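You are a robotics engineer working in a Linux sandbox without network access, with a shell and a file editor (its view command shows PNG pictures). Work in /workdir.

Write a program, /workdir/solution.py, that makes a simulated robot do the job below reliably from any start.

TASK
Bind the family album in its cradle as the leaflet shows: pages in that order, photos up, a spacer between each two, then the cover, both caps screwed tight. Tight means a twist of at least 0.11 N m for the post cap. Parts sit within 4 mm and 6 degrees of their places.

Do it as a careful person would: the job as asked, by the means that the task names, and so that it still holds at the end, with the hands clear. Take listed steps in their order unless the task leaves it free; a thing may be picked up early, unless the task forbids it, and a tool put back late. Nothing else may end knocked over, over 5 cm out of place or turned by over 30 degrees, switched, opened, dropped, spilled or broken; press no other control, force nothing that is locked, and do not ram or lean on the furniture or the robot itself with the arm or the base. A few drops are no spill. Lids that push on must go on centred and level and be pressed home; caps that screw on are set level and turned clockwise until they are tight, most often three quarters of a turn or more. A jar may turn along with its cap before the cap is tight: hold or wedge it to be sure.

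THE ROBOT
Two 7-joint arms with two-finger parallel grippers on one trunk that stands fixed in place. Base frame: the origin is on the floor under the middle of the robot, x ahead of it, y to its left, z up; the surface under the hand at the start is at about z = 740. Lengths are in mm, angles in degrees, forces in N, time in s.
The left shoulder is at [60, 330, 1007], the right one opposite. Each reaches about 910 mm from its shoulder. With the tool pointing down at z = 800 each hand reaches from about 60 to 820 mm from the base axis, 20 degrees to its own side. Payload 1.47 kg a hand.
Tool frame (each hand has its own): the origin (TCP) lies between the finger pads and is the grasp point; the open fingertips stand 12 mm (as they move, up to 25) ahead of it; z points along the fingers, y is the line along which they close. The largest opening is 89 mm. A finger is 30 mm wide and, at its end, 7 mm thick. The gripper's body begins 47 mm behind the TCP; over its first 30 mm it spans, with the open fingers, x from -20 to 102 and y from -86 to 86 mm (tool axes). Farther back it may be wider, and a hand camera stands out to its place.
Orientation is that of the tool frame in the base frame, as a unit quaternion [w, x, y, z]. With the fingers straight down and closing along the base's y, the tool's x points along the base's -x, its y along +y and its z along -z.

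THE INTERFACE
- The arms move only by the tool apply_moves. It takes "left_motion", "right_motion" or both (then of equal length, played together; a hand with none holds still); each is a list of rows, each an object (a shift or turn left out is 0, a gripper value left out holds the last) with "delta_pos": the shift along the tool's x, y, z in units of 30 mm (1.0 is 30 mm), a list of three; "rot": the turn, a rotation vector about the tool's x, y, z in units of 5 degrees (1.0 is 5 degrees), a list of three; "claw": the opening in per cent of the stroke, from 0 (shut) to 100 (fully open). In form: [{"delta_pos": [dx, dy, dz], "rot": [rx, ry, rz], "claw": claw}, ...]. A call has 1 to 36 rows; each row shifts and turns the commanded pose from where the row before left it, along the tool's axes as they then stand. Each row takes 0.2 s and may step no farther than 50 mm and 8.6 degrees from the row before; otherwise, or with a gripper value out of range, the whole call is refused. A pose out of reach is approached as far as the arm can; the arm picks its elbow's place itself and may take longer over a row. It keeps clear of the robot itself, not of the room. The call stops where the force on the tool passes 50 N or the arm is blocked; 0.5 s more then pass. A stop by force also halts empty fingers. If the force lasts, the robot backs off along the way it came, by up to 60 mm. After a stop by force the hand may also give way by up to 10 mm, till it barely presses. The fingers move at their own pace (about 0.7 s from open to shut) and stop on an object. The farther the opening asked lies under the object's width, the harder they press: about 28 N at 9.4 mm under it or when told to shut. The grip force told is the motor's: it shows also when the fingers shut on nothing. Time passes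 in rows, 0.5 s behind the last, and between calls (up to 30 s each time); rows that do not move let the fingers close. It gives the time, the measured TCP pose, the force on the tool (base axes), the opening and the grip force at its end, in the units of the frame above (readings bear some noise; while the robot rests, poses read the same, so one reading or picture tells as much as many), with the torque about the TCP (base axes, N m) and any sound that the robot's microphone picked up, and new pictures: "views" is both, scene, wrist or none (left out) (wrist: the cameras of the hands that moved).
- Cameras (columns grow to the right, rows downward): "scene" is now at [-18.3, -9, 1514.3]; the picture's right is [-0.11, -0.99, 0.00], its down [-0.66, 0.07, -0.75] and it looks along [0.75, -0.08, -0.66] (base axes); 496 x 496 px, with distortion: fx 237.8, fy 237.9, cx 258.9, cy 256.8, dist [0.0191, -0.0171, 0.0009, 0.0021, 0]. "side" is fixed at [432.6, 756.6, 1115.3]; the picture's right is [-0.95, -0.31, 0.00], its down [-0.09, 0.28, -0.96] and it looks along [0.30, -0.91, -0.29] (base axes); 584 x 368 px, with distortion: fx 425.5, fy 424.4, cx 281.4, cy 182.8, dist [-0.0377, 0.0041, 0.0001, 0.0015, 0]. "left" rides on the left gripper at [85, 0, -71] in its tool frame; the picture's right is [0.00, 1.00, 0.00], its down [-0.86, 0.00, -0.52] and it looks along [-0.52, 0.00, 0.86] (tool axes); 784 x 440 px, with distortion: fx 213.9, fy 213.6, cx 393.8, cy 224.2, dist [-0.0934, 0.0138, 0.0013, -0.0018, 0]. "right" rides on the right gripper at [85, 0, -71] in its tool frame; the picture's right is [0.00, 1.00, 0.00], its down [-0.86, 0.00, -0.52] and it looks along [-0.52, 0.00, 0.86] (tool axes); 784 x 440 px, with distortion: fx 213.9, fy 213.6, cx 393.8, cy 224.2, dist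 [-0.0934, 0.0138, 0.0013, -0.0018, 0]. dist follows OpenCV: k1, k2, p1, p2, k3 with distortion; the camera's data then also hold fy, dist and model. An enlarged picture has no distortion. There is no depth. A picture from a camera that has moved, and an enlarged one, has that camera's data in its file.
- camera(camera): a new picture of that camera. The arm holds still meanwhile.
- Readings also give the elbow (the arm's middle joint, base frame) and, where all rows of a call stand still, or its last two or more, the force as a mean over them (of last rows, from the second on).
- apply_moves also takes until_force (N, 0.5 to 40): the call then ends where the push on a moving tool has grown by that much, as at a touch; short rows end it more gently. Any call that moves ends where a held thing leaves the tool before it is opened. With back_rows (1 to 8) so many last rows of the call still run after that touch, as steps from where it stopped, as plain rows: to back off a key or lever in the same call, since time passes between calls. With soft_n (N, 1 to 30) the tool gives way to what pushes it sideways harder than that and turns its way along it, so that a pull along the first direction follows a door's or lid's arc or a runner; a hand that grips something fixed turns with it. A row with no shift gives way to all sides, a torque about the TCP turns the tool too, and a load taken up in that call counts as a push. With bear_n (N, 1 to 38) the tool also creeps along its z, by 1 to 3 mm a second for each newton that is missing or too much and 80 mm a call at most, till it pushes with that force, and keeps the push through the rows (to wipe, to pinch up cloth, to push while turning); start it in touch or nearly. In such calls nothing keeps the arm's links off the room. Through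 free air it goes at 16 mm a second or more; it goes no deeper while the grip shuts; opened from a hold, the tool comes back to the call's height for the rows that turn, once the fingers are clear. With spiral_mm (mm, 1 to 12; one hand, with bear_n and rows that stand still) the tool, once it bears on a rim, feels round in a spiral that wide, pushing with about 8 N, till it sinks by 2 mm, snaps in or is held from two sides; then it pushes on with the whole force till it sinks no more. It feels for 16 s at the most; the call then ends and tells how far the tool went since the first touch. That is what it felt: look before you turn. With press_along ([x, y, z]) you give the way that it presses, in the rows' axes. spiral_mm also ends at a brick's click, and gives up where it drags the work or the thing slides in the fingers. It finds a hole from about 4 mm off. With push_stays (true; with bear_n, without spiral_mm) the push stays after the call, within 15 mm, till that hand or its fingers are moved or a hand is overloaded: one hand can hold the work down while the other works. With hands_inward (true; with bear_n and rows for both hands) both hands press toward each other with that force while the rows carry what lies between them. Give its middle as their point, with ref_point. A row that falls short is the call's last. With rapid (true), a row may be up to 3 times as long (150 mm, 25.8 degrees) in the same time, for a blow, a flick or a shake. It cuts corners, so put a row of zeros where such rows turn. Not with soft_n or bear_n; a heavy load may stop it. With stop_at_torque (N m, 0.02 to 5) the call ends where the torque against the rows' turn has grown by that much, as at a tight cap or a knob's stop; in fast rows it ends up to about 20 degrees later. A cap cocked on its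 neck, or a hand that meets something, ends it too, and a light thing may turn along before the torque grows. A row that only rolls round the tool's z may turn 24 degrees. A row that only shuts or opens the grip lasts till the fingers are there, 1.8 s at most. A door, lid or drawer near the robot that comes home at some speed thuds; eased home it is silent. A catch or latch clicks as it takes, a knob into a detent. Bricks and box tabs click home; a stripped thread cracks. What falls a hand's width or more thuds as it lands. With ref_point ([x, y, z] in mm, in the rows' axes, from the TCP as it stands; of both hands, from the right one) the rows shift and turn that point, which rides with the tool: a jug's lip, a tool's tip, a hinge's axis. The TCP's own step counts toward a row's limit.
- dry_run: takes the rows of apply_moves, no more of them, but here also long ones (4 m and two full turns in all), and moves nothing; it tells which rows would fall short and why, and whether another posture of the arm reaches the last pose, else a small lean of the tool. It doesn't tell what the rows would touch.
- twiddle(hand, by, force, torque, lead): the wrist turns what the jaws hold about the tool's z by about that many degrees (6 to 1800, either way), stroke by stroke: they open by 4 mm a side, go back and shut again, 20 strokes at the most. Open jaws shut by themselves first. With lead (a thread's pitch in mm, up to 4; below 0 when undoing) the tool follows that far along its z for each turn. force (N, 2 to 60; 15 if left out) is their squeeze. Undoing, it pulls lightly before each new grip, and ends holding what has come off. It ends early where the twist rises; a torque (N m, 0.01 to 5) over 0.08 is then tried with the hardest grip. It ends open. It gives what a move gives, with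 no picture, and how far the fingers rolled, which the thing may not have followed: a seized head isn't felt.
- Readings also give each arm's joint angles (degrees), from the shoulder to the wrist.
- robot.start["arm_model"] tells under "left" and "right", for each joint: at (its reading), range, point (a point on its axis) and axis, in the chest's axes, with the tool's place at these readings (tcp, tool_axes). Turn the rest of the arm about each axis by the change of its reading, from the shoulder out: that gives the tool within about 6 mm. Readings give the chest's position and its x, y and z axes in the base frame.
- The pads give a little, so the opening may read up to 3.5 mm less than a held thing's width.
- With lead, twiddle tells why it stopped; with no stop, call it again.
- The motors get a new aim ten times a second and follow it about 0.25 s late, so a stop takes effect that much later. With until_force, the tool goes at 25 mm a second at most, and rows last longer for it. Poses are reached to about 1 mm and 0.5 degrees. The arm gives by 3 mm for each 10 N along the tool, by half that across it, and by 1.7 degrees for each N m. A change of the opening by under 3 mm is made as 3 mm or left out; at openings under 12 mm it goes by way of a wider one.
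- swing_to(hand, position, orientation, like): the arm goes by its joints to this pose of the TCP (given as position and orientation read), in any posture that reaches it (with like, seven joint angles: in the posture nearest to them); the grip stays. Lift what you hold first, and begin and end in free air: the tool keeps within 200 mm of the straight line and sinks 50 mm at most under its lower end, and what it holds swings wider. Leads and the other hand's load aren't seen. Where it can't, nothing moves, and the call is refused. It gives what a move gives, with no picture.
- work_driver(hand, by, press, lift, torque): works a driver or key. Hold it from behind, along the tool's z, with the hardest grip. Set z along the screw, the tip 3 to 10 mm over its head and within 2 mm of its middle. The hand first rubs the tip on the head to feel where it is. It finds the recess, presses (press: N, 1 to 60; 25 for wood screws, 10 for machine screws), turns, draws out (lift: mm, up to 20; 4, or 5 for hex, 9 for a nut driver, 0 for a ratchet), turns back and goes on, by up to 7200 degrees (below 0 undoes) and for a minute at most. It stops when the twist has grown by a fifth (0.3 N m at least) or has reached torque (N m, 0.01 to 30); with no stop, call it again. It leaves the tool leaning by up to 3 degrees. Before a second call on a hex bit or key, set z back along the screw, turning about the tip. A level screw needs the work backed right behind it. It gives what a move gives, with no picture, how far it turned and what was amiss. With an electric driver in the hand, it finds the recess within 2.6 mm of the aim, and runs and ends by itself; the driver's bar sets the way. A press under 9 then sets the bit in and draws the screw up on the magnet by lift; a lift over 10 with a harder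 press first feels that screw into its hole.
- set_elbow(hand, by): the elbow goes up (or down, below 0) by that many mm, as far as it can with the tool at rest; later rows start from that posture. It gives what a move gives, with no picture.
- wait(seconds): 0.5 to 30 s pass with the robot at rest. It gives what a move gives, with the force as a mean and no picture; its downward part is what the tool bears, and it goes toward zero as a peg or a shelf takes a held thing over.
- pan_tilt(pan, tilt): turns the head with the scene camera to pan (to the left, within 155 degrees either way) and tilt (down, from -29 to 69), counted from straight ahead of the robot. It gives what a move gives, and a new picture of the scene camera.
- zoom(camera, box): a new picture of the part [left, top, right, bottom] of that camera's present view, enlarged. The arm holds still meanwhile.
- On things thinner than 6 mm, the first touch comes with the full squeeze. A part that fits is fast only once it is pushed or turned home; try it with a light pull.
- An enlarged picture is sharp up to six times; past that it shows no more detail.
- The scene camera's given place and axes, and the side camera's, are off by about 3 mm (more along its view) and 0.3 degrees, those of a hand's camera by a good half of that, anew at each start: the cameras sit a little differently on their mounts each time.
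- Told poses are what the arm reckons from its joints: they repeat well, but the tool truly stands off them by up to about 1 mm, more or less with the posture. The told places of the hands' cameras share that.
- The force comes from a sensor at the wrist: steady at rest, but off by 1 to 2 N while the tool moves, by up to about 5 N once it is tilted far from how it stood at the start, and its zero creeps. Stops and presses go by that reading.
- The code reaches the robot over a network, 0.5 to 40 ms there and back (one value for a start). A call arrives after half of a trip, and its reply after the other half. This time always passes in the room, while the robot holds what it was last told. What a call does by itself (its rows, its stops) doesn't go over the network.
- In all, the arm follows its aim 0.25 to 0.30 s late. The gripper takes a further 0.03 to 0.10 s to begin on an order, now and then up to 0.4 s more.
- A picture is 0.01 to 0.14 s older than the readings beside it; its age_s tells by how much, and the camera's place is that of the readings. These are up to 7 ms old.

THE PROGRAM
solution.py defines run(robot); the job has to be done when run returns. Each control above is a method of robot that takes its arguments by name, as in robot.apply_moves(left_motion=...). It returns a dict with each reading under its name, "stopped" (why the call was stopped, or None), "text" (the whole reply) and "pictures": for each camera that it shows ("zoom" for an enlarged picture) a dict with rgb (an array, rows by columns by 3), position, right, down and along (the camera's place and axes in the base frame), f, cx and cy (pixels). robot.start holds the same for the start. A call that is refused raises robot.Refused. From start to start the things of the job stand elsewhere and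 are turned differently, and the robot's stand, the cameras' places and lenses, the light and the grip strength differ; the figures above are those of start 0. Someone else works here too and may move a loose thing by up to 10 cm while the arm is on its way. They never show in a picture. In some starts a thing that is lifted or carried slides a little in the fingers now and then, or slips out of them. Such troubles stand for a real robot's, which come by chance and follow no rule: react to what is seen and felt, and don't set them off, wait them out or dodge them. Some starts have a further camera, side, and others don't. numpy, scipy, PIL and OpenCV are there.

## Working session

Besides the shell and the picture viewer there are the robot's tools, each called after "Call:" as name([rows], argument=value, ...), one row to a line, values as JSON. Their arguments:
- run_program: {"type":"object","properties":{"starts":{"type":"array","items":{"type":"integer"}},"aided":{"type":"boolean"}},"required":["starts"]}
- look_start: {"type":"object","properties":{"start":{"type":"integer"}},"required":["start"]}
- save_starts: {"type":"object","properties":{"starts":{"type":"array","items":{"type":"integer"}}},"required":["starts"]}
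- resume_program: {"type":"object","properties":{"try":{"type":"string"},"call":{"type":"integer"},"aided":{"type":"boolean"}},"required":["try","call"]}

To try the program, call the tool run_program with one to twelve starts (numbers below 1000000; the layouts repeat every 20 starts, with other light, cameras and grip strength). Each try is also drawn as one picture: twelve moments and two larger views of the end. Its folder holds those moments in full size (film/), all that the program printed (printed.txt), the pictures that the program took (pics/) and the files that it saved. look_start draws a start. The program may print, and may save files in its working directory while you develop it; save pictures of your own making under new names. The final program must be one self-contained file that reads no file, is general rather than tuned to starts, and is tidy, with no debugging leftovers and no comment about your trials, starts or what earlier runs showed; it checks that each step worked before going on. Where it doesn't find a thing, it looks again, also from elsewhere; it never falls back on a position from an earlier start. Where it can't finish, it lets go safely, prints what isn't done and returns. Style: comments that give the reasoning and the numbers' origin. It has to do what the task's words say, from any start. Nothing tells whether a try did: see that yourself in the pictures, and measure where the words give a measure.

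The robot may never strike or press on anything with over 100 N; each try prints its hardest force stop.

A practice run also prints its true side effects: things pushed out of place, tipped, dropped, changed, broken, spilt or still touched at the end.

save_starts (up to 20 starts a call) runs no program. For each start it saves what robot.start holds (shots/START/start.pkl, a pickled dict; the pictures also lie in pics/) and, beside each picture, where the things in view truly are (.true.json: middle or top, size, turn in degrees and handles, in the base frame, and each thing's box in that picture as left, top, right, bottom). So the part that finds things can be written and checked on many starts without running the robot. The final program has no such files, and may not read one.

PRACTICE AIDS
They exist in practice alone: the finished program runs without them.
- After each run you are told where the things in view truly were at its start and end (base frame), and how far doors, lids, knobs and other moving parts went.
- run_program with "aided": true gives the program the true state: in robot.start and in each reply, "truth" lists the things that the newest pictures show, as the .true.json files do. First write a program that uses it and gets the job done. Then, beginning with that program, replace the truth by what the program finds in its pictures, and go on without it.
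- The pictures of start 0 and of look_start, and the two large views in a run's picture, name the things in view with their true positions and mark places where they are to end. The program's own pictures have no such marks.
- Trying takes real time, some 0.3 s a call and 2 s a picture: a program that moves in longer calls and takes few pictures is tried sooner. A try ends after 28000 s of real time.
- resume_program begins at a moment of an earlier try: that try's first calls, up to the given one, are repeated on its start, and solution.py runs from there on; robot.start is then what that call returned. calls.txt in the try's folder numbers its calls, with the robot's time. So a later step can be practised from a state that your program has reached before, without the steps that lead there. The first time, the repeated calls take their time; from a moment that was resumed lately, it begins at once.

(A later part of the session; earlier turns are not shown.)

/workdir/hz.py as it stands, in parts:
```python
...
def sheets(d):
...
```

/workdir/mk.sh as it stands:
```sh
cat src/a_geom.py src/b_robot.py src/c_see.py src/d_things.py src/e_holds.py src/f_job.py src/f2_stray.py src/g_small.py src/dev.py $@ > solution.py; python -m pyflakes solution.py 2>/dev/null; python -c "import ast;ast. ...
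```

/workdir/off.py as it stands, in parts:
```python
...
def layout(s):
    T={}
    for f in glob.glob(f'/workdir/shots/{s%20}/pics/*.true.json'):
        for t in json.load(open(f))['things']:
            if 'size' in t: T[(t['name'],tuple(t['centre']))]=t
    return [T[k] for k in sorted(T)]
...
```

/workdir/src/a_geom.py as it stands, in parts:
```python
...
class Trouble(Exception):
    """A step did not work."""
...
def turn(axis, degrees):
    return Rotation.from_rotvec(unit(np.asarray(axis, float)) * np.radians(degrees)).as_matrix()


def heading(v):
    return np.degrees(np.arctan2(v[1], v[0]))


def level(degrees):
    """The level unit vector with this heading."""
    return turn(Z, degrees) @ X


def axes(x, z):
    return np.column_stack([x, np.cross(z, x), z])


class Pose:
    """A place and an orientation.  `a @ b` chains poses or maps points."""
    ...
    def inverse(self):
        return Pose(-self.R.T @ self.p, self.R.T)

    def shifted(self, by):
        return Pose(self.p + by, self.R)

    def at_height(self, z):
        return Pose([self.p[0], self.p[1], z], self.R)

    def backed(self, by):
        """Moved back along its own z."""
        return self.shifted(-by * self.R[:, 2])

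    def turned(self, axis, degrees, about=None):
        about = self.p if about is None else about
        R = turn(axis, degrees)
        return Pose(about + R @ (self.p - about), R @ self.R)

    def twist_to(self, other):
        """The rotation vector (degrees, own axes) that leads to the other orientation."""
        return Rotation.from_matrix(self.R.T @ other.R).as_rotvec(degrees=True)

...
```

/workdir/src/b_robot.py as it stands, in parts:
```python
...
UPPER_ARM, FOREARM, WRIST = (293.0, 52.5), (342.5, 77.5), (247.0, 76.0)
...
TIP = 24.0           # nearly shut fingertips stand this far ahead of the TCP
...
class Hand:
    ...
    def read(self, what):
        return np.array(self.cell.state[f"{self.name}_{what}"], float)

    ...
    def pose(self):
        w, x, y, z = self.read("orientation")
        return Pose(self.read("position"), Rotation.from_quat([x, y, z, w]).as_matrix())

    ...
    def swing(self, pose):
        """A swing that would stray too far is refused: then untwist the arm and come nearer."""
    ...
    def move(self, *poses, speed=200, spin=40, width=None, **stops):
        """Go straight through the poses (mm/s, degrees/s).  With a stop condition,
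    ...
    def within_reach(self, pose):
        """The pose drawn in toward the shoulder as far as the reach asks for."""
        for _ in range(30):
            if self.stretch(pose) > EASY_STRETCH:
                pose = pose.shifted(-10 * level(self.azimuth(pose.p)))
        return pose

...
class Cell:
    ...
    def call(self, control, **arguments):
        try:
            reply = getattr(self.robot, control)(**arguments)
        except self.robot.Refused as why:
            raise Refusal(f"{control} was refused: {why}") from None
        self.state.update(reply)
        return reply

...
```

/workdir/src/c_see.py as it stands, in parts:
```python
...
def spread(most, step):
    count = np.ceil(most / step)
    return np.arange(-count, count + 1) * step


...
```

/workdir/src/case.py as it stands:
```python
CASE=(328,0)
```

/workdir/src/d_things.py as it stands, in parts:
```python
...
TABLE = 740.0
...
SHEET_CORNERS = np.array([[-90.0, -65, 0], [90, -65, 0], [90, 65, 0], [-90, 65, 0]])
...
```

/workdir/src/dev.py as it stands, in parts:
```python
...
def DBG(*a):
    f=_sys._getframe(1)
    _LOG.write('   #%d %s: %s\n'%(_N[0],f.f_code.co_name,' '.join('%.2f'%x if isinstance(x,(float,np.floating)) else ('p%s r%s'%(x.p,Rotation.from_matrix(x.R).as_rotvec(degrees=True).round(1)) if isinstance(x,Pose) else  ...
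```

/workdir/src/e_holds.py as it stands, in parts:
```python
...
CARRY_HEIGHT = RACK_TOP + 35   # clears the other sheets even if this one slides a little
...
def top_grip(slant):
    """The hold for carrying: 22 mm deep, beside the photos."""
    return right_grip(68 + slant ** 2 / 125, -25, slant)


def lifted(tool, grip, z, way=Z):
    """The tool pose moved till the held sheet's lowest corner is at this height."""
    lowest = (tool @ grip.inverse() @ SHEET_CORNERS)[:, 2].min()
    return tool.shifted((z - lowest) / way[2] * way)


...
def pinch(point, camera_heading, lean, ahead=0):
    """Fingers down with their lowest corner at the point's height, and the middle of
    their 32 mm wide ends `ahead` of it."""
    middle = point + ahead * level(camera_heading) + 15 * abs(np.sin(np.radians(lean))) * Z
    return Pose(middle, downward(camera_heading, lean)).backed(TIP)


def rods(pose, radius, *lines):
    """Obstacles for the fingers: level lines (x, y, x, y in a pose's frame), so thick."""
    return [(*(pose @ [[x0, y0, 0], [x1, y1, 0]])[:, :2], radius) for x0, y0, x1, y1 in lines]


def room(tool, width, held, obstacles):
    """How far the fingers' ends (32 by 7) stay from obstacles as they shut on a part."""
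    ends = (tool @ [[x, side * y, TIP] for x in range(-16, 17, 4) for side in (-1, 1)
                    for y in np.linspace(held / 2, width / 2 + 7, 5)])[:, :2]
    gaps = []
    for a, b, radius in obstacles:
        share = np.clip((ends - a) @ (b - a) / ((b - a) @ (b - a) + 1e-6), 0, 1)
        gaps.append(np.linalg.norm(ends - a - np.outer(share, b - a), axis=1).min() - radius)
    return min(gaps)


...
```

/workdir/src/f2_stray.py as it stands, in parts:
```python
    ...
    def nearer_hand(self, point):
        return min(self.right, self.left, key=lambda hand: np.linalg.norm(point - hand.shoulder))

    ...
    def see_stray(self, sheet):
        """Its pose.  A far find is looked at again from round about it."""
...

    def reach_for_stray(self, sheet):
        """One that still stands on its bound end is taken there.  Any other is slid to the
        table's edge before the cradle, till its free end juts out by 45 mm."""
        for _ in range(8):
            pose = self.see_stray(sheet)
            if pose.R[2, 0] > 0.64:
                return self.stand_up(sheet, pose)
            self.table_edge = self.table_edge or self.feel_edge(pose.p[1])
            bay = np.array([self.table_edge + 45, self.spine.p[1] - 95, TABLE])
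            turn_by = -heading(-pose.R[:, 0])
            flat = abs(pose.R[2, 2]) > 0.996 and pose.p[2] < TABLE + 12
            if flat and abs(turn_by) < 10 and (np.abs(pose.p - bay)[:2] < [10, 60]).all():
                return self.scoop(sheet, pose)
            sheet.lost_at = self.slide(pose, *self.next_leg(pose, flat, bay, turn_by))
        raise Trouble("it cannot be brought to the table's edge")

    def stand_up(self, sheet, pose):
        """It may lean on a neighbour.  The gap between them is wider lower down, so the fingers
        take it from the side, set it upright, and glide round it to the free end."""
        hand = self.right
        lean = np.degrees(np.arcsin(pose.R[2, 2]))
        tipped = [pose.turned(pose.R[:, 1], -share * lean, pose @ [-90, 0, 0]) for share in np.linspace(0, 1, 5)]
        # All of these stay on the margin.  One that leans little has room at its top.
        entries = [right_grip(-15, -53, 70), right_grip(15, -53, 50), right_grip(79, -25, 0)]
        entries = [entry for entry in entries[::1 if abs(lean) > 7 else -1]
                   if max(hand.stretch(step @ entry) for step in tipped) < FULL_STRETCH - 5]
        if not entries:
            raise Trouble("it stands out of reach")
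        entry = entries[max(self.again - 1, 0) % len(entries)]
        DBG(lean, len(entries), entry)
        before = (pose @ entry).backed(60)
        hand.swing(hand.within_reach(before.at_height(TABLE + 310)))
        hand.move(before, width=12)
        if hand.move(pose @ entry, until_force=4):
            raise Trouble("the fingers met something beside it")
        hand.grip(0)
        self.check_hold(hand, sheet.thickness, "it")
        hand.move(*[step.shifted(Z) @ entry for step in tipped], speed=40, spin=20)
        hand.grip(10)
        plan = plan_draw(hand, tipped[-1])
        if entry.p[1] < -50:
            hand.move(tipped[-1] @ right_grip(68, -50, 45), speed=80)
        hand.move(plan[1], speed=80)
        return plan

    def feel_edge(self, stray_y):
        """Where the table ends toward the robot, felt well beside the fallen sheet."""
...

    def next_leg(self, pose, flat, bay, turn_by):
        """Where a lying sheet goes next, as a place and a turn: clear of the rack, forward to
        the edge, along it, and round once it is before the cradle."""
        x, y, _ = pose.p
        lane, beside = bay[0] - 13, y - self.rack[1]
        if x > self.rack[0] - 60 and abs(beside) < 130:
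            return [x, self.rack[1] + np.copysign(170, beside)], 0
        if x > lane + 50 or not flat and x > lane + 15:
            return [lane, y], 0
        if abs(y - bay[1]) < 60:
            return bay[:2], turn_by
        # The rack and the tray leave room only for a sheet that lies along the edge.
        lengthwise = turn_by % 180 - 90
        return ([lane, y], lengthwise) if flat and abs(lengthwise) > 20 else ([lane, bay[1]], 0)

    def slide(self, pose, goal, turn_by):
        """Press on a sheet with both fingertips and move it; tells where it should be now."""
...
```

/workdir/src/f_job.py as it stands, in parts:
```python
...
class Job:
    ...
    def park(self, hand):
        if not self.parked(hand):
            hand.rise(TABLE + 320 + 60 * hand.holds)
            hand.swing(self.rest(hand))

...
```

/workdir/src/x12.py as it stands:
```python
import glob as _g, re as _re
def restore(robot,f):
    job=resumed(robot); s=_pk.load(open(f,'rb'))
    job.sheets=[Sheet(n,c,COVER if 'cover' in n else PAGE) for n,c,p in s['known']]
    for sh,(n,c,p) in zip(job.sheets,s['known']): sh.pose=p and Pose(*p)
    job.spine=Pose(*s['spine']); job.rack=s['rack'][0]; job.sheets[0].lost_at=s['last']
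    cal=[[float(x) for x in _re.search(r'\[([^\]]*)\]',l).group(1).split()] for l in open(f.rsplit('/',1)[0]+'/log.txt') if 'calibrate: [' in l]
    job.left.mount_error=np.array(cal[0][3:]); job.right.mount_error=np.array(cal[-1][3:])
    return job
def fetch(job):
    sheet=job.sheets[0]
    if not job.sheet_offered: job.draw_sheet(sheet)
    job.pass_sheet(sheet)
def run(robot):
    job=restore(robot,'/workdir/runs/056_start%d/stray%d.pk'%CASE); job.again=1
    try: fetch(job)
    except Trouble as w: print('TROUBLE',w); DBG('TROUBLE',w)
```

View /workdir/v/a.png

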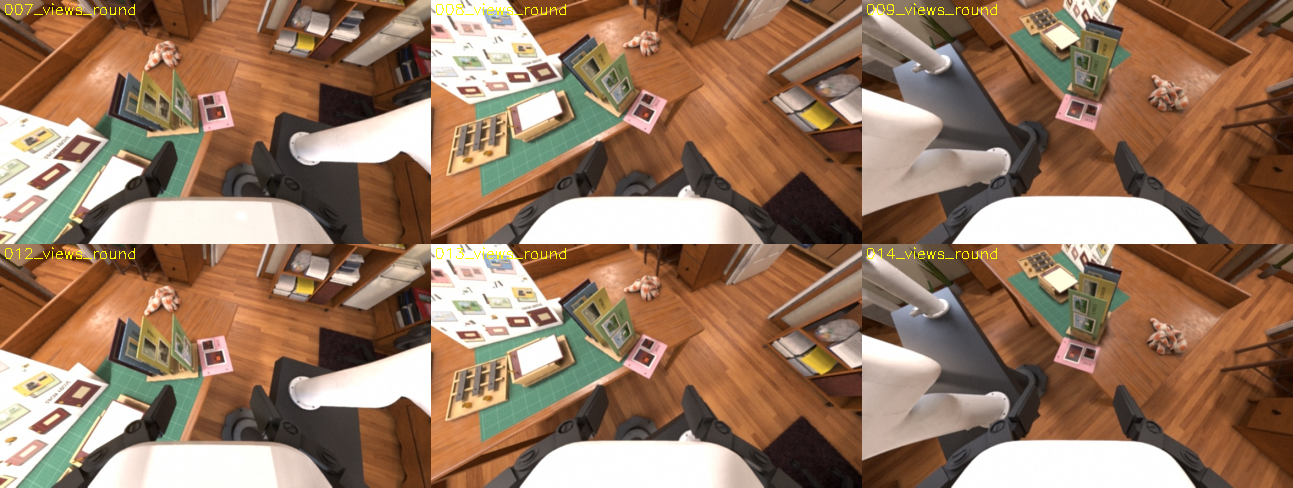

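```bash
cd /workdir; cat > src/x13.py <<'E'
def run(robot):
    job=restore(robot,'/workdir/runs/056_start328/stray0.pk'); hand=job.right
    def T(msg):
        job.cell.call('camera',camera='scene'); t=[t for t in job.cell.state['truth'] if t['name']=='album page' and t['centre'][2]<790]
        job.cell.call('camera',camera='right'); t=t or [t for t in job.cell.state['truth'] if t['name']=='album page' and t['centre'][2]<790]
        print(msg,t and (t[0]['centre'],t[0]['yaw']),hand.pose.p,hand.read('ft_force'),hand.read('ft_torque')); return (np.array(t[0]['centre'],float),t[0]['yaw']) if t else None
    job.park(hand); c,yaw=T('start')
    def press(point,facing,width,shift,turn_by,n=4):
        tool=pinch(point,facing,0)
        hand.move(tool.shifted(25*Z),width=width); hand.move(tool.shifted(-20*Z),until_force=2.5); s=hand.aim
        hand.move(s,s,s,bear_n=n); s=hand.aim
        hand.move(*[s.turned(Z,k*turn_by).shifted(k*np.array(shift,float)) for k in np.linspace(0,1,7)[1:]],speed=30,spin=20,bear_n=n)
        print('   F',hand.read('ft_force'),hand.read('ft_torque')); hand.move(hand.aim.shifted(60*Z))
    hand.swing(pinch(c+300*Z,-90,0))
    press(c+[0,0,3],-90,0,[0,-60,0],0); c,yaw=T('drag closed 4N -60y')
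    press(c+[0,0,3],-90,36,[30,-60,0],0); c,yaw=T('drag open36 4N 30,-60')
    press(c+[0,0,3],-90,0,[20,-30,0],0,8); c,yaw=T('drag closed 8N 20,-30')
    press(c+[0,0,3],yaw-90,80,[0,0,0],-30); c,yaw=T('turn 80 4N -30')
    press(c+[0,0,3],yaw-90,80,[0,0,0],30,10); c,yaw=T('turn 80 10N 30')
E
sh mk.sh src/res.py src/case.py src/x12.py src/x13.py
```

```text
(no output)
```

Call:
resume_program(try="056_start328", call=58, aided=true)

```text
start 328: the program crashed; ended at 142 s after 41 calls; force stops 0; side effects: none; picture: runs/060_start328/film.png
truly, at the start (base frame, mm): album page middle [579.0, -292.0, 840.0], turned 25.0 degrees; spacer strip middle [710.0, 329.0, 756.0], turned -99.0 degrees; album page middle [656.0, -257.0, 840.0], turned 25.0 degrees; spacer strip middle [701.0, 275.0, 756.0], turned -99.0 degrees; album page middle [541.0, -310.0, 840.0], turned 25.0 degrees; spacer strip middle [692.0, 220.0, 756.0], turned -99.0 degrees; album page middle [619.0, -274.0, 840.0], turned 25.0 degrees; album cover middle [688.0, -242.0, 840.0], turned -156.0 degrees; post cap middle [618.0, 323.0, 750.0], turned 81.0 degrees; post cap middle [607.0, 254.0, 750.0], turned 81.0 degrees; album back middle [660.0, 20.0, 800.0], turned -90.0 degrees; binding cradle middle [660.0, 20.0, 765.0], turned -90.0 degrees; binding tray middle [679.0, 278.0, 747.0], turned -99.0 degrees; page rack middle [612.0, -277.0, 758.0], turned -65.0 degrees
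truly, at the end (base frame, mm): album page middle [509.0, -510.0, 742.0], turned -60.0 degrees; spacer strip middle [710.0, 329.0, 756.0], turned -99.0 degrees; album page middle [656.0, -257.0, 840.0], turned 25.0 degrees; spacer strip middle [701.0, 275.0, 756.0], turned -99.0 degrees; album page middle [541.0, -310.0, 840.0], turned 25.0 degrees; spacer strip middle [692.0, 220.0, 756.0], turned -99.0 degrees; album page middle [619.0, -274.0, 840.0], turned 25.0 degrees; album cover middle [688.0, -242.0, 840.0], turned 29.0 degrees; post cap middle [618.0, 323.0, 750.0], turned 81.0 degrees; post cap middle [607.0, 254.0, 750.0], turned 81.0 degrees; page rack middle [612.0, -277.0, 758.0], turned -65.0 degrees; checked napkin middle [809.0, -583.0, 760.0], its own corners [[737.0, -534.0, 741.0], [778.0, -643.0, 741.0], [777.0, -619.0, 778.0], [865.0, -462.0, 743.0]], 22% lying open
start ([455.0, -369.0, 742.0], -59.0) [ 329.5 -480.8 1099.7] [ 0.2 -0.2  0.1] [0.05 0.03 0.02]
   F [0.4 2.1 4.8] [ 0.06 -0.01  0.02]
drag closed 4N -60y ([457.0, -425.0, 742.0], -59.0) [ 454.7 -429.2  827.6] [-0.3 -0.1 -0.5] [ 0.02 -0.03  0.  ]
   F [-0.7  1.6  4.2] [0.02 0.   0.01]
drag open36 4N 30,-60 ([487.0, -482.0, 742.0], -59.0) [ 485.9 -485.5  826.8] [ 0.  -0.1 -0.3] [0.02 0.   0.  ]
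   F [-1.4  3.   8.4] [0.12 0.1  0.03]
drag closed 8N 20,-30 ([508.0, -511.0, 742.0], -59.0) [ 505.8 -513.4  824.6] [-0.4  0.  -0.8] [ 0.01 -0.05  0.  ]
   F [0.3 0.  3.3] [0.17 0.02 0.02]
turn 80 4N -30 ([508.0, -510.0, 742.0], -60.0) [ 507.1 -512.5  818.5] [ 0.1  0.  -0.4] [0.01 0.02 0.  ]
   F [-0.3 -1.  10.5] [-0.02 -0.03 -0.23]
Traceback (most recent call last):
  File "solution.py", line 1845, in run
    press(c+[0,0,3],yaw-90,80,[0,0,0],30,10); c,yaw=T('turn 80 10N 30')
    ~~~~~^^^^^^^^^^^^^^^^^^^^^^^^^^^^^^^^^^^
  File "solution.py", line 1839, in press
    print('   F',hand.read('ft_force'),hand.read('ft_torque')); hand.move(hand.aim.shifted(60*Z))
                                                                ~~~~~~~~~^^^^^^^^^^^^^^^^^^^^^^^^
  File "solution.py", line 248, in move
    self.arrive(part[-1][1], stopped)
    ~~~~~~~~~~~^^^^^^^^^^^^^^^^^^^^^^
  File "solution.py", line 255, in arrive
    raise Trouble(f"the {self.name} hand did not get to {goal.p.round()}: "
<run_path>.Trouble: the right hand did not get to [ 511. -513.  820.]: 7 mm and 1 degrees short
```

```bash
cd /workdir; python - <<'E'
exec(open('off.py').read())
for s in range(20):
    L=layout(s); b=[t for t in L if t['name']=='album back']; r=[t for t in L if t['name']=='page rack']
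    print(s,b and b[0]['centre'][:2],r and (r[0]['centre'][:2],r[0]['yaw']+90),end=' | ')
E
cat > src/x13.py <<'E'
def run(robot):
    job=restore(robot,'/workdir/runs/056_start328/stray0.pk'); hand=job.right
    def T(msg):
        job.cell.call('camera',camera='scene'); t=[t for t in job.cell.state['truth'] if t['name']=='album page' and t['centre'][2]<790]
        job.cell.call('camera',camera='right'); t=t or [t for t in job.cell.state['truth'] if t['name']=='album page' and t['centre'][2]<790]
        print(msg,t and (t[0]['centre'],t[0]['yaw']),hand.pose.p); return (np.array(t[0]['centre'],float),t[0]['yaw']) if t else None
    job.park(hand); c,yaw=T('start')
    def press(point,facing,width,shift,turn_by,n=4,about=None):
        tool=pinch(point,facing,0)
        hand.move(tool.shifted(25*Z),width=width); hand.move(tool.shifted(-20*Z),until_force=2.5); s=hand.aim
        hand.move(s,s,s,bear_n=n); s=hand.aim
        hand.move(*[s.turned(Z,k*turn_by,about).shifted(k*np.array(shift,float)) for k in np.linspace(0,1,7)[1:]],speed=40,spin=30,bear_n=n)
        print('   F',hand.read('ft_force'),hand.read('ft_torque')); hand.move(hand.aim.shifted(30*Z))
    hand.swing(pinch(c+300*Z,-90,0))
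    press(c+[0,0,3],-90,0,[5,-170,0],0); c,yaw=T('drag')
    for tb,n in ((-60,4),(-60,4),(60,4),(60,7),(30,4),(-10,4)):
        P=Pose(c,turn(Z,yaw))
        pt=max([P@[sx*81,sy*56,0] for sx in (-1,1) for sy in (-1,1)],key=lambda p:min(p[0],(c+turn(Z,tb)@(p-c))[0]))
        print('corner at',round(heading(pt-c)))
        press(pt,-90-tb/2,0,[0,0,0],tb,n,c); c,yaw=T('turn %d %dN'%(tb,n))
    job.park(hand)
    for ex in (274,324,374):
      for y in (-590,-490,-390,-100,0,100):
        res=''
        for pitch in (35,45):
          for roll in (1,-1):
            for yw in (-30,0,30):
                R=turn(Z,yw)@turn(Y,pitch)@axes(roll*Y,X); goal=Pose([ex-50,y,735],R).backed(TIP)
                rel=hand.aim.inverse()@goal
                try: t=job.cell.robot.dry_run(right_motion=[{'delta_pos':(rel.p/30).tolist(),'rot':(hand.aim.twist_to(goal)/5).tolist()}])['text']
                except Exception as e: t=str(e)
                if (ex,y,pitch,roll,yw) in((274,0,35,1,0),(274,-390,35,1,0),(374,0,35,1,0)): print(t[:400])
                res+='.' if 'short' not in t else 'o' if 'another posture' in t and 'no ' not in t else 'X'
            res+=' '
        print(ex,y,res)
E
sh mk.sh src/res.py src/case.py src/x12.py src/x13.py
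```

```text
0 [710.0, -30.0] ([678.0, -307.0], -7.0) | 1 [560.0, -30.0] ([529.0, -320.0], -5.0) | 2 [510.0, 20.0] ([466.0, -277.0], -9.0) | 3 [560.0, 120.0] ([529.0, -170.0], -10.0) | 4 [660.0, 70.0] [] | 5 [610.0, -80.0] ([582.0, -372.0], 1.0) | 6 [710.0, -30.0] [] | 7 [660.0, 120.0] ([641.0, -188.0], 7.0) | 8 [660.0, 20.0] ([612.0, -277.0], 25.0) | 9 [510.0, 20.0] ([481.0, -259.0], -4.0) | 10 [560.0, 70.0] [] | 11 [560.0, 120.0] ([519.0, -146.0], -1.0) | 12 [560.0, 70.0] ([544.0, -220.0], -20.0) | 13 [] ([663.0, -200.0], 3.0) | 14 [610.0, 70.0] ([584.0, -226.0], 0.0) | 15 [560.0, 20.0] ([521.0, -277.0], 0.0) | 16 [560.0, -30.0] ([508.0, -324.0], 22.0) | 17 [660.0, 70.0] ([613.0, -218.0], 18.0) | 18 [560.0, 70.0] ([546.0, -227.0], 0.0) | 19 [610.0, -30.0] ([597.0, -331.0], 10.0) | 
```

Call:
resume_program(try="056_start328", call=58, aided=true)

```text
start 328: the program crashed; ended at 120 s after 23 calls; force stops 1, the hardest at 50 N; side effects: album page pink on the floor; picture: runs/061_start328/film.png
truly, at the start (base frame, mm): album page middle [579.0, -292.0, 840.0], turned 25.0 degrees; spacer strip middle [710.0, 329.0, 756.0], turned -99.0 degrees; album page middle [656.0, -257.0, 840.0], turned 25.0 degrees; spacer strip middle [701.0, 275.0, 756.0], turned -99.0 degrees; album page middle [541.0, -310.0, 840.0], turned 25.0 degrees; spacer strip middle [692.0, 220.0, 756.0], turned -99.0 degrees; album page middle [619.0, -274.0, 840.0], turned 25.0 degrees; album cover middle [688.0, -242.0, 840.0], turned -156.0 degrees; post cap middle [618.0, 323.0, 750.0], turned 81.0 degrees; post cap middle [607.0, 254.0, 750.0], turned 81.0 degrees; album back middle [660.0, 20.0, 800.0], turned -90.0 degrees; binding cradle middle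 [660.0, 20.0, 765.0], turned -90.0 degrees; binding tray middle [679.0, 278.0, 747.0], turned -99.0 degrees; page rack middle [612.0, -277.0, 758.0], turned -65.0 degrees
truly, at the end (base frame, mm): album page middle [384.0, -545.0, 2.0], turned -85.0 degrees; spacer strip middle [710.0, 329.0, 756.0], turned -99.0 degrees; album page middle [656.0, -257.0, 840.0], turned 25.0 degrees; spacer strip middle [701.0, 275.0, 756.0], turned -99.0 degrees; album page middle [541.0, -310.0, 840.0], turned 25.0 degrees; spacer strip middle [692.0, 220.0, 756.0], turned -99.0 degrees; album page middle [619.0, -274.0, 840.0], turned 25.0 degrees; album cover middle [688.0, -242.0, 840.0], turned 29.0 degrees; post cap middle [618.0, 323.0, 750.0], turned 81.0 degrees; post cap middle [607.0, 254.0, 750.0], turned 81.0 degrees; checked napkin middle [809.0, -583.0, 760.0], its own corners [[737.0, -534.0, 741.0], [778.0, -643.0, 741.0], [777.0, -619.0, 778.0], [865.0, -462.0, 743.0]], 22% lying open; page rack middle [612.0, -277.0, 758.0], turned -65.0 degrees
start ([455.0, -369.0, 742.0], -59.0) [ 329.9 -481.  1099.5]
   F [0.3 2.  3.8] [0.07 0.   0.01]
drag ([461.0, -537.0, 742.0], -59.0) [ 460.  -539.   796.4]
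corner at -24
   F [0.9 1.2 4. ] [0.06 0.04 0.02]
turn -60 4N ([396.0, -545.0, 578.0], -92.0) [ 467.8 -634.1  793.4]
corner at 53
Traceback (most recent call last):
  File "solution.py", line 1846, in run
    press(pt,-90-tb/2,0,[0,0,0],tb,n,c); c,yaw=T('turn %d %dN'%(tb,n))
    ~~~~~^^^^^^^^^^^^^^^^^^^^^^^^^^^^^^
  File "solution.py", line 1836, in press
    hand.move(tool.shifted(25*Z),width=width); hand.move(tool.shifted(-20*Z),until_force=2.5); s=hand.aim
    ~~~~~~~~~^^^^^^^^^^^^^^^^^^^^^^^^^^^^^^^^
  File "solution.py", line 248, in move
    self.arrive(part[-1][1], stopped)
    ~~~~~~~~~~~^^^^^^^^^^^^^^^^^^^^^^
  File "solution.py", line 255, in arrive
    raise Trouble(f"the {self.name} hand did not get to {goal.p.round()}: "
<run_path>.Trouble: the right hand did not get to [ 455. -466.  627.]: stopped in row 5 (right hand): the force on the tool passed its limit at 50 N (the readings are from after the stop); the commanded pose is now the measured one
```

```bash
cd /workdir; python - <<'E'
s=open('src/x13.py').read()
s=s.replace("((-60,4),(-60,4),(60,4),(60,7),(30,4),(-10,4))","((-60,4),(-60,7),(60,4),(60,2.5),(30,4),(-10,4))")
s=s.replace("""key=lambda p:min(p[0],(c+turn(Z,tb)@(p-c))[0]))""","""key=lambda p:-abs(heading(p-c)+tb+np.sign(tb)*10))""")
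s=s.replace("[5,-170,0]","[45,-170,0]").replace("        P=Pose(c,turn(Z,yaw))","        if c[2]<735: break\n        P=Pose(c,turn(Z,yaw))")
open('src/x13.py','w').write(s)
E
sh mk.sh src/res.py src/case.py src/x12.py src/x13.py
```

```text
(no output)
```

Call:
resume_program(try="056_start328", call=58, aided=true)

```text
start 328: the program ran to its end; ended at 169 s after 275 calls; force stops 0; side effects: none; picture: runs/062_start328/film.png
truly, at the start (base frame, mm): album page middle [579.0, -292.0, 840.0], turned 25.0 degrees; spacer strip middle [710.0, 329.0, 756.0], turned -99.0 degrees; album page middle [656.0, -257.0, 840.0], turned 25.0 degrees; spacer strip middle [701.0, 275.0, 756.0], turned -99.0 degrees; album page middle [541.0, -310.0, 840.0], turned 25.0 degrees; spacer strip middle [692.0, 220.0, 756.0], turned -99.0 degrees; album page middle [619.0, -274.0, 840.0], turned 25.0 degrees; album cover middle [688.0, -242.0, 840.0], turned -156.0 degrees; post cap middle [618.0, 323.0, 750.0], turned 81.0 degrees; post cap middle [607.0, 254.0, 750.0], turned 81.0 degrees; album back middle [660.0, 20.0, 800.0], turned -90.0 degrees; binding cradle middle [660.0, 20.0, 765.0], turned -90.0 degrees; binding tray middle [679.0, 278.0, 747.0], turned -99.0 degrees; page rack middle [612.0, -277.0, 758.0], turned -65.0 degrees
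truly, at the end (base frame, mm): album page middle [537.0, -490.0, 742.0], turned -75.0 degrees; spacer strip middle [710.0, 329.0, 756.0], turned -99.0 degrees; album page middle [655.0, -257.0, 840.0], turned 24.0 degrees; spacer strip middle [701.0, 275.0, 756.0], turned -99.0 degrees; album page middle [531.0, -288.0, 840.0], turned 24.0 degrees; spacer strip middle [692.0, 220.0, 756.0], turned -99.0 degrees; album page middle [618.0, -273.0, 840.0], turned 24.0 degrees; album cover middle [688.0, -242.0, 840.0], turned 55.0 degrees; post cap middle [618.0, 323.0, 750.0], turned 81.0 degrees; post cap middle [607.0, 254.0, 750.0], turned 81.0 degrees
start ([455.0, -369.0, 742.0], -59.0) [ 329.9 -481.  1099.5]
   F [-0.7  1.5  4.3] [0.05 0.02 0.  ]
drag ([501.0, -537.0, 742.0], -59.0) [ 500.8 -539.   796.2]
corner at 86
   F [-1.1  1.6  4.6] [0.02 0.07 0.01]
turn -60 4N ([506.0, -545.0, 742.0], -110.0) [ 588.6 -493.1  794.4]
corner at 35
   F [1.4 1.7 6.8] [ 0.04 -0.01 -0.01]
turn -60 7N ([504.0, -554.0, 742.0], -162.0) [ 593.  -586.4  791.6]
corner at -17
   F [ 1.  -1.4  3.1] [-0.02  0.01  0.01]
turn 60 4N ([501.0, -542.0, 742.0], -116.0) [ 574.6 -489.   793.9]
corner at -81
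   F [-0.6 -0.9  2.8] [0.02 0.03 0.02]
turn 60 2N ([525.0, -506.0, 742.0], -86.0) [ 591.5 -578.2  795.1]
corner at -51
   F [-0.1 -2.2  4.2] [0.01 0.08 0.02]
turn 30 4N ([537.0, -490.0, 742.0], -75.0) [ 616.7 -542.1  793.8]
corner at 70
   F [ 0.2 -0.2  0. ] [0.03 0.02 0.01]
turn -10 4N ([537.0, -490.0, 742.0], -75.0) [ 585.2 -402.8  799.2]
274 -590 o.. ... o.. ... 
274 -490 XX. X.. Xo. Xo. 
right hand would fall short: row 1 (row 1: joint 2, 4 at its end (1 is at the shoulder); short by 194.0 mm and 52.0 degrees; no clear posture reaches the last pose from here)
274 -390 XXX XXX XXX XXX 
274 -100 XXX XXX ..X XXX 
right hand would fall short: row 1 (row 1: the arm would meet the robot's body; short by 25.0 mm and 4.0 degrees; no clear posture reaches the last pose from here; it does with the tool turned by [0.0, 15.0, 0.0] degrees about the base axes)
274 0 XXX XXX .XX XXX 
274 100 XXX XXX XXX XXX 
324 -590 ... ... ... ... 
324 -490 Xo. Xo. Xo. X.. 
324 -390 XXX XX. XXo XXo 
324 -100 ..o ooX ..o ooo 
324 0 ..o ooo ... ooo 
324 100 ... Xoo ... oo. 
374 -590 ... ... ... ... 
374 -490 Xo. X.. ... ... 
374 -390 XXo XX. XXo XX. 
374 -100 ..o ooo ..o ooo 
every row is in reach
374 0 ... ooo ... oo. 
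374 100 ... oo. ... oo.
```

```bash
cd /workdir; python - <<'E'
def sub(f,a,b,n=1):
    s=open(f).read(); assert s.count(a)>=1,(f,a); open(f,'w').write(s.replace(a,b,n))
sub('src/e_holds.py','''def room(tool, width, held, obstacles):
    """How far the fingers' ends (32 by 7) stay from obstacles as they shut on a part."""
    ends = (tool @ [[x, side * y, TIP] for x in range(-16, 17, 4) for side in (-1, 1)
                    for y in np.linspace(held / 2, width / 2 + 7, 5)])[:, :2]
    gaps = []
    for a, b, radius in obstacles:
        share = np.clip((ends - a) @ (b - a) / ((b - a) @ (b - a) + 1e-6), 0, 1)
        gaps.append(np.linalg.norm(ends - a - np.outer(share, b - a), axis=1).min() - radius)
    return min(gaps)
''','''def clearance(points, obstacles):
    """The least level distance from the points to the obstacles."""
    points, gaps = np.reshape(points, (-1, 3))[:, :2], [np.inf]
    for a, b, radius in obstacles:
        share = np.clip((points - a) @ (b - a) / ((b - a) @ (b - a) + 1e-6), 0, 1)
        gaps.append(np.linalg.norm(points - a - np.outer(share, b - a), axis=1).min() - radius)
    return min(gaps)


def room(tool, width, held, obstacles):
    """How far the fingers' ends (32 by 7) stay from obstacles as they shut on a part."""
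    return clearance(tool @ [[x, side * y, TIP] for x in range(-16, 17, 4) for side in (-1, 1)
                             for y in np.linspace(held / 2, width / 2 + 7, 5)], obstacles)
''')
s=open('src/f2_stray.py').read()
a=s.index('    def reach_for_stray'); b=s.index('    def stand_up')
s=s[:a]+'''    def reach_for_stray(self, sheet):
        """One that still stands on its bound end is taken there.  Any other is slid to a clear
        bay at the table's edge, and turned till its free end juts out."""
        for _ in range(12):
            pose = self.see_stray(sheet)
            if pose.R[2, 0] > 0.64:
                return self.stand_up(sheet, pose)
            x, y, _ = pose.p
            self.table_edge = edge = self.table_edge or self.feel_edge(y)
            beside, askew = y - self.rack[1], -heading(-pose.R[:, 0])
            # Before the cradle; or, right of the rack, clear of the arm's own foot.
            bay = self.spine.p[1] - 95 if beside > 0 else min(self.rack[1] - 280, -590)
            if x > self.rack[0] - 60 and abs(beside) < 150:
                self.drag(sheet, pose, x, self.rack[1] + np.copysign(190, beside))
            elif abs(y - bay) > 45:
                self.drag(sheet, pose, edge + 24, y if x > edge + 70 else bay)
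            elif not edge + 18 < x < edge + 48:
                self.drag(sheet, pose, edge + 33, bay)
            elif abs(askew) > 15:
                self.spin(sheet, pose, askew)
            else:
                return self.scoop(pose)
        raise Trouble("it cannot be brought to the table's edge")

'''+s[b:]
a=s.index('    def next_leg')
s=s[:a]+'''    def slide(self, point, shift, turn_by=0, about=None):
        """Press the shut fingertips on a sheet and move them; they hold better than the table."""
        hand = self.nearer_hand(point + shift / 2)
        # The camera has to stay on the side away from the rack.
        tool = pinch(point, np.copysign(90, point[1] - self.rack[1]) - turn_by / 2, 0)
        hand.swing(hand.within_reach(tool.at_height(TABLE + 310)))
        hand.move(tool.shifted(30 * Z), width=0)
        if not hand.move(tool.shifted(-15 * Z), until_force=2.5):
            raise Trouble("it is not where it was seen")
        start = hand.aim
        path = [start.turned(Z, share * turn_by, about).shifted(share * shift) for share in np.linspace(0, 1, 7)]
        hand.move(start, start, *path, speed=max(40, np.linalg.norm(shift) / 4.5), spin=30, bear_n=4)
        DBG(hand.pose, hand.read("ft_force"))
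        hand.move(hand.aim.shifted(30 * Z), speed=80)

    def drag(self, sheet, pose, x, y):
        """Near its middle a propped sheet cannot tip; but the fingers have to be over the table,
        and the gripper, 60 mm thick to either side, off the sheets in the rack."""
        others = [rod for other in self.sheets[1:] for rod in rods(other.pose, 60, (90, -65, 90, 65))]
        point = max(pose @ [[a, b, 0] for a in spread(72, 8) for b in spread(48, 8)], key=lambda point: (
            min(point[0] - self.table_edge - 22, 0) + min(clearance(point, others) - 25, 0)
            - np.linalg.norm(point - pose.p) / 3))
        if clearance(point, others) < 0:
            raise Trouble("it lies among the other sheets, out of the fingers' reach")
        sheet.lost_at = np.array([x, y, pose.p[2]])
        self.slide(point, sheet.lost_at - pose.p)

    def spin(self, sheet, pose, turn_by):
        """A sheet does not follow a twist of the fingers, but it follows a corner led round its
        middle, by four fifths.  The corner must move onto the table, or the middle drifts off it."""
        way = np.sign(turn_by)
        corners = [(way * heading(corner - pose.p), corner) for corner in pose @ (SHEET_CORNERS - 9 * np.sign(SHEET_CORNERS))]
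        start, corner = min((pair for pair in corners if pair[0] > -95), key=lambda pair: pair[0])
        self.slide(corner, np.zeros(3), way * min(1.2 * abs(turn_by), 35 - start, 90), pose.p)

    def scoop(self, pose):
        """The hand is pitched down, so far that its wrist clears the trunk.  Its lower finger
        lifts the end that juts out, till the sheet lies between the fingers."""
        hand, grip, opening = self.right, top_grip(0), 42
        pitch = max(np.degrees(np.arccos(min((self.table_edge - 115) / (WRIST[0] + TIP), 1))), 35) + self.again
        flat = Pose([*pose.p[:2], TABLE + 2], axes(level(heading(pose.R[:, 0])), np.sign(pose.R[2, 2]) * Z))
        hinge, axis = flat @ [-90, 0, 0], np.cross(flat.R[:, 0], Z)
        raised = flat.turned(axis, pitch, hinge)
        hold = raised @ grip
        on_lower_finger = raised @ [90, 0, 0] - opening / 2 * np.cross(axis, raised.R[:, 0])
        # Half the opening makes up the last 7 degrees.
        path = [hold.shifted(flat.turned(axis, angle, hinge) @ [90, 0, 0] - on_lower_finger)
                for angle in np.linspace(-1, pitch - 7, 8)]
        before = path[0].shifted(35 * flat.R[:, 0])
        hand.swing(before.shifted([100, 0, 280]))
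        hand.move(before.shifted(60 * Z), before, width=opening)
        if hand.move(path[0], until_force=4):
            raise Trouble("the fingers met something beside it")
        hand.move(*path, speed=50)
        hanging = flat.turned(axis, 90, hinge) @ grip
        return grip, hold, hold.shifted(60 * Z), lifted(hanging.shifted(-30 * X), grip, CARRY_HEIGHT)
'''
open('src/f2_stray.py','w').write(s)
E
sh mk.sh src/res.py src/case.py src/x12.py; cat > sl.sh <<'E'
grep -v -e swing_once -e views_round -e rise $1/log.txt | sed 's/ q\[[^]]*\]//; s/<[a-z_]*:[0-9]*//; s/(right hand): //; s/stopped in row.*as was asked.*/TOUCH/; s/; the commanded.*//; s/ T\[[^]]*\]//' | cut -c1-${2:-150}
E
```

```text
(no output)
```

Call:
resume_program(try="056_start328", call=58)

```text
start 328: the program ran to its end; ended at 317 s after 121 calls; force stops 0; side effects: album page pink is still touched; picture: runs/063_start328/film.png
truly, at the start (base frame, mm): album page middle [579.0, -292.0, 840.0], turned 25.0 degrees; spacer strip middle [710.0, 329.0, 756.0], turned -99.0 degrees; album page middle [656.0, -257.0, 840.0], turned 25.0 degrees; spacer strip middle [701.0, 275.0, 756.0], turned -99.0 degrees; album page middle [541.0, -310.0, 840.0], turned 25.0 degrees; spacer strip middle [692.0, 220.0, 756.0], turned -99.0 degrees; album page middle [619.0, -274.0, 840.0], turned 25.0 degrees; album cover middle [688.0, -242.0, 840.0], turned -156.0 degrees; post cap middle [618.0, 323.0, 750.0], turned 81.0 degrees; post cap middle [607.0, 254.0, 750.0], turned 81.0 degrees; album back middle [660.0, 20.0, 800.0], turned -90.0 degrees; binding cradle middle [660.0, 20.0, 765.0], turned -90.0 degrees; binding tray middle [679.0, 278.0, 747.0], turned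 -99.0 degrees; page rack middle [612.0, -277.0, 758.0], turned -65.0 degrees
truly, at the end (base frame, mm): album page middle [521.0, -39.0, 1027.0], turned -127.0 degrees; spacer strip middle [710.0, 329.0, 756.0], turned -99.0 degrees; album page middle [656.0, -257.0, 840.0], turned 25.0 degrees; spacer strip middle [701.0, 275.0, 756.0], turned -99.0 degrees; album page middle [541.0, -310.0, 840.0], turned 25.0 degrees; spacer strip middle [692.0, 220.0, 756.0], turned -99.0 degrees; album page middle [619.0, -274.0, 840.0], turned 25.0 degrees; album cover middle [688.0, -242.0, 840.0], turned 29.0 degrees; post cap middle [618.0, 323.0, 750.0], turned 81.0 degrees; post cap middle [607.0, 254.0, 750.0], turned 81.0 degrees; album back middle [660.0, 20.0, 800.0], turned -90.0 degrees; binding cradle middle [660.0, 20.0, 765.0], turned -90.0 degrees; page rack middle [612.0, -277.0, 758.0], turned -65.0 degrees
```

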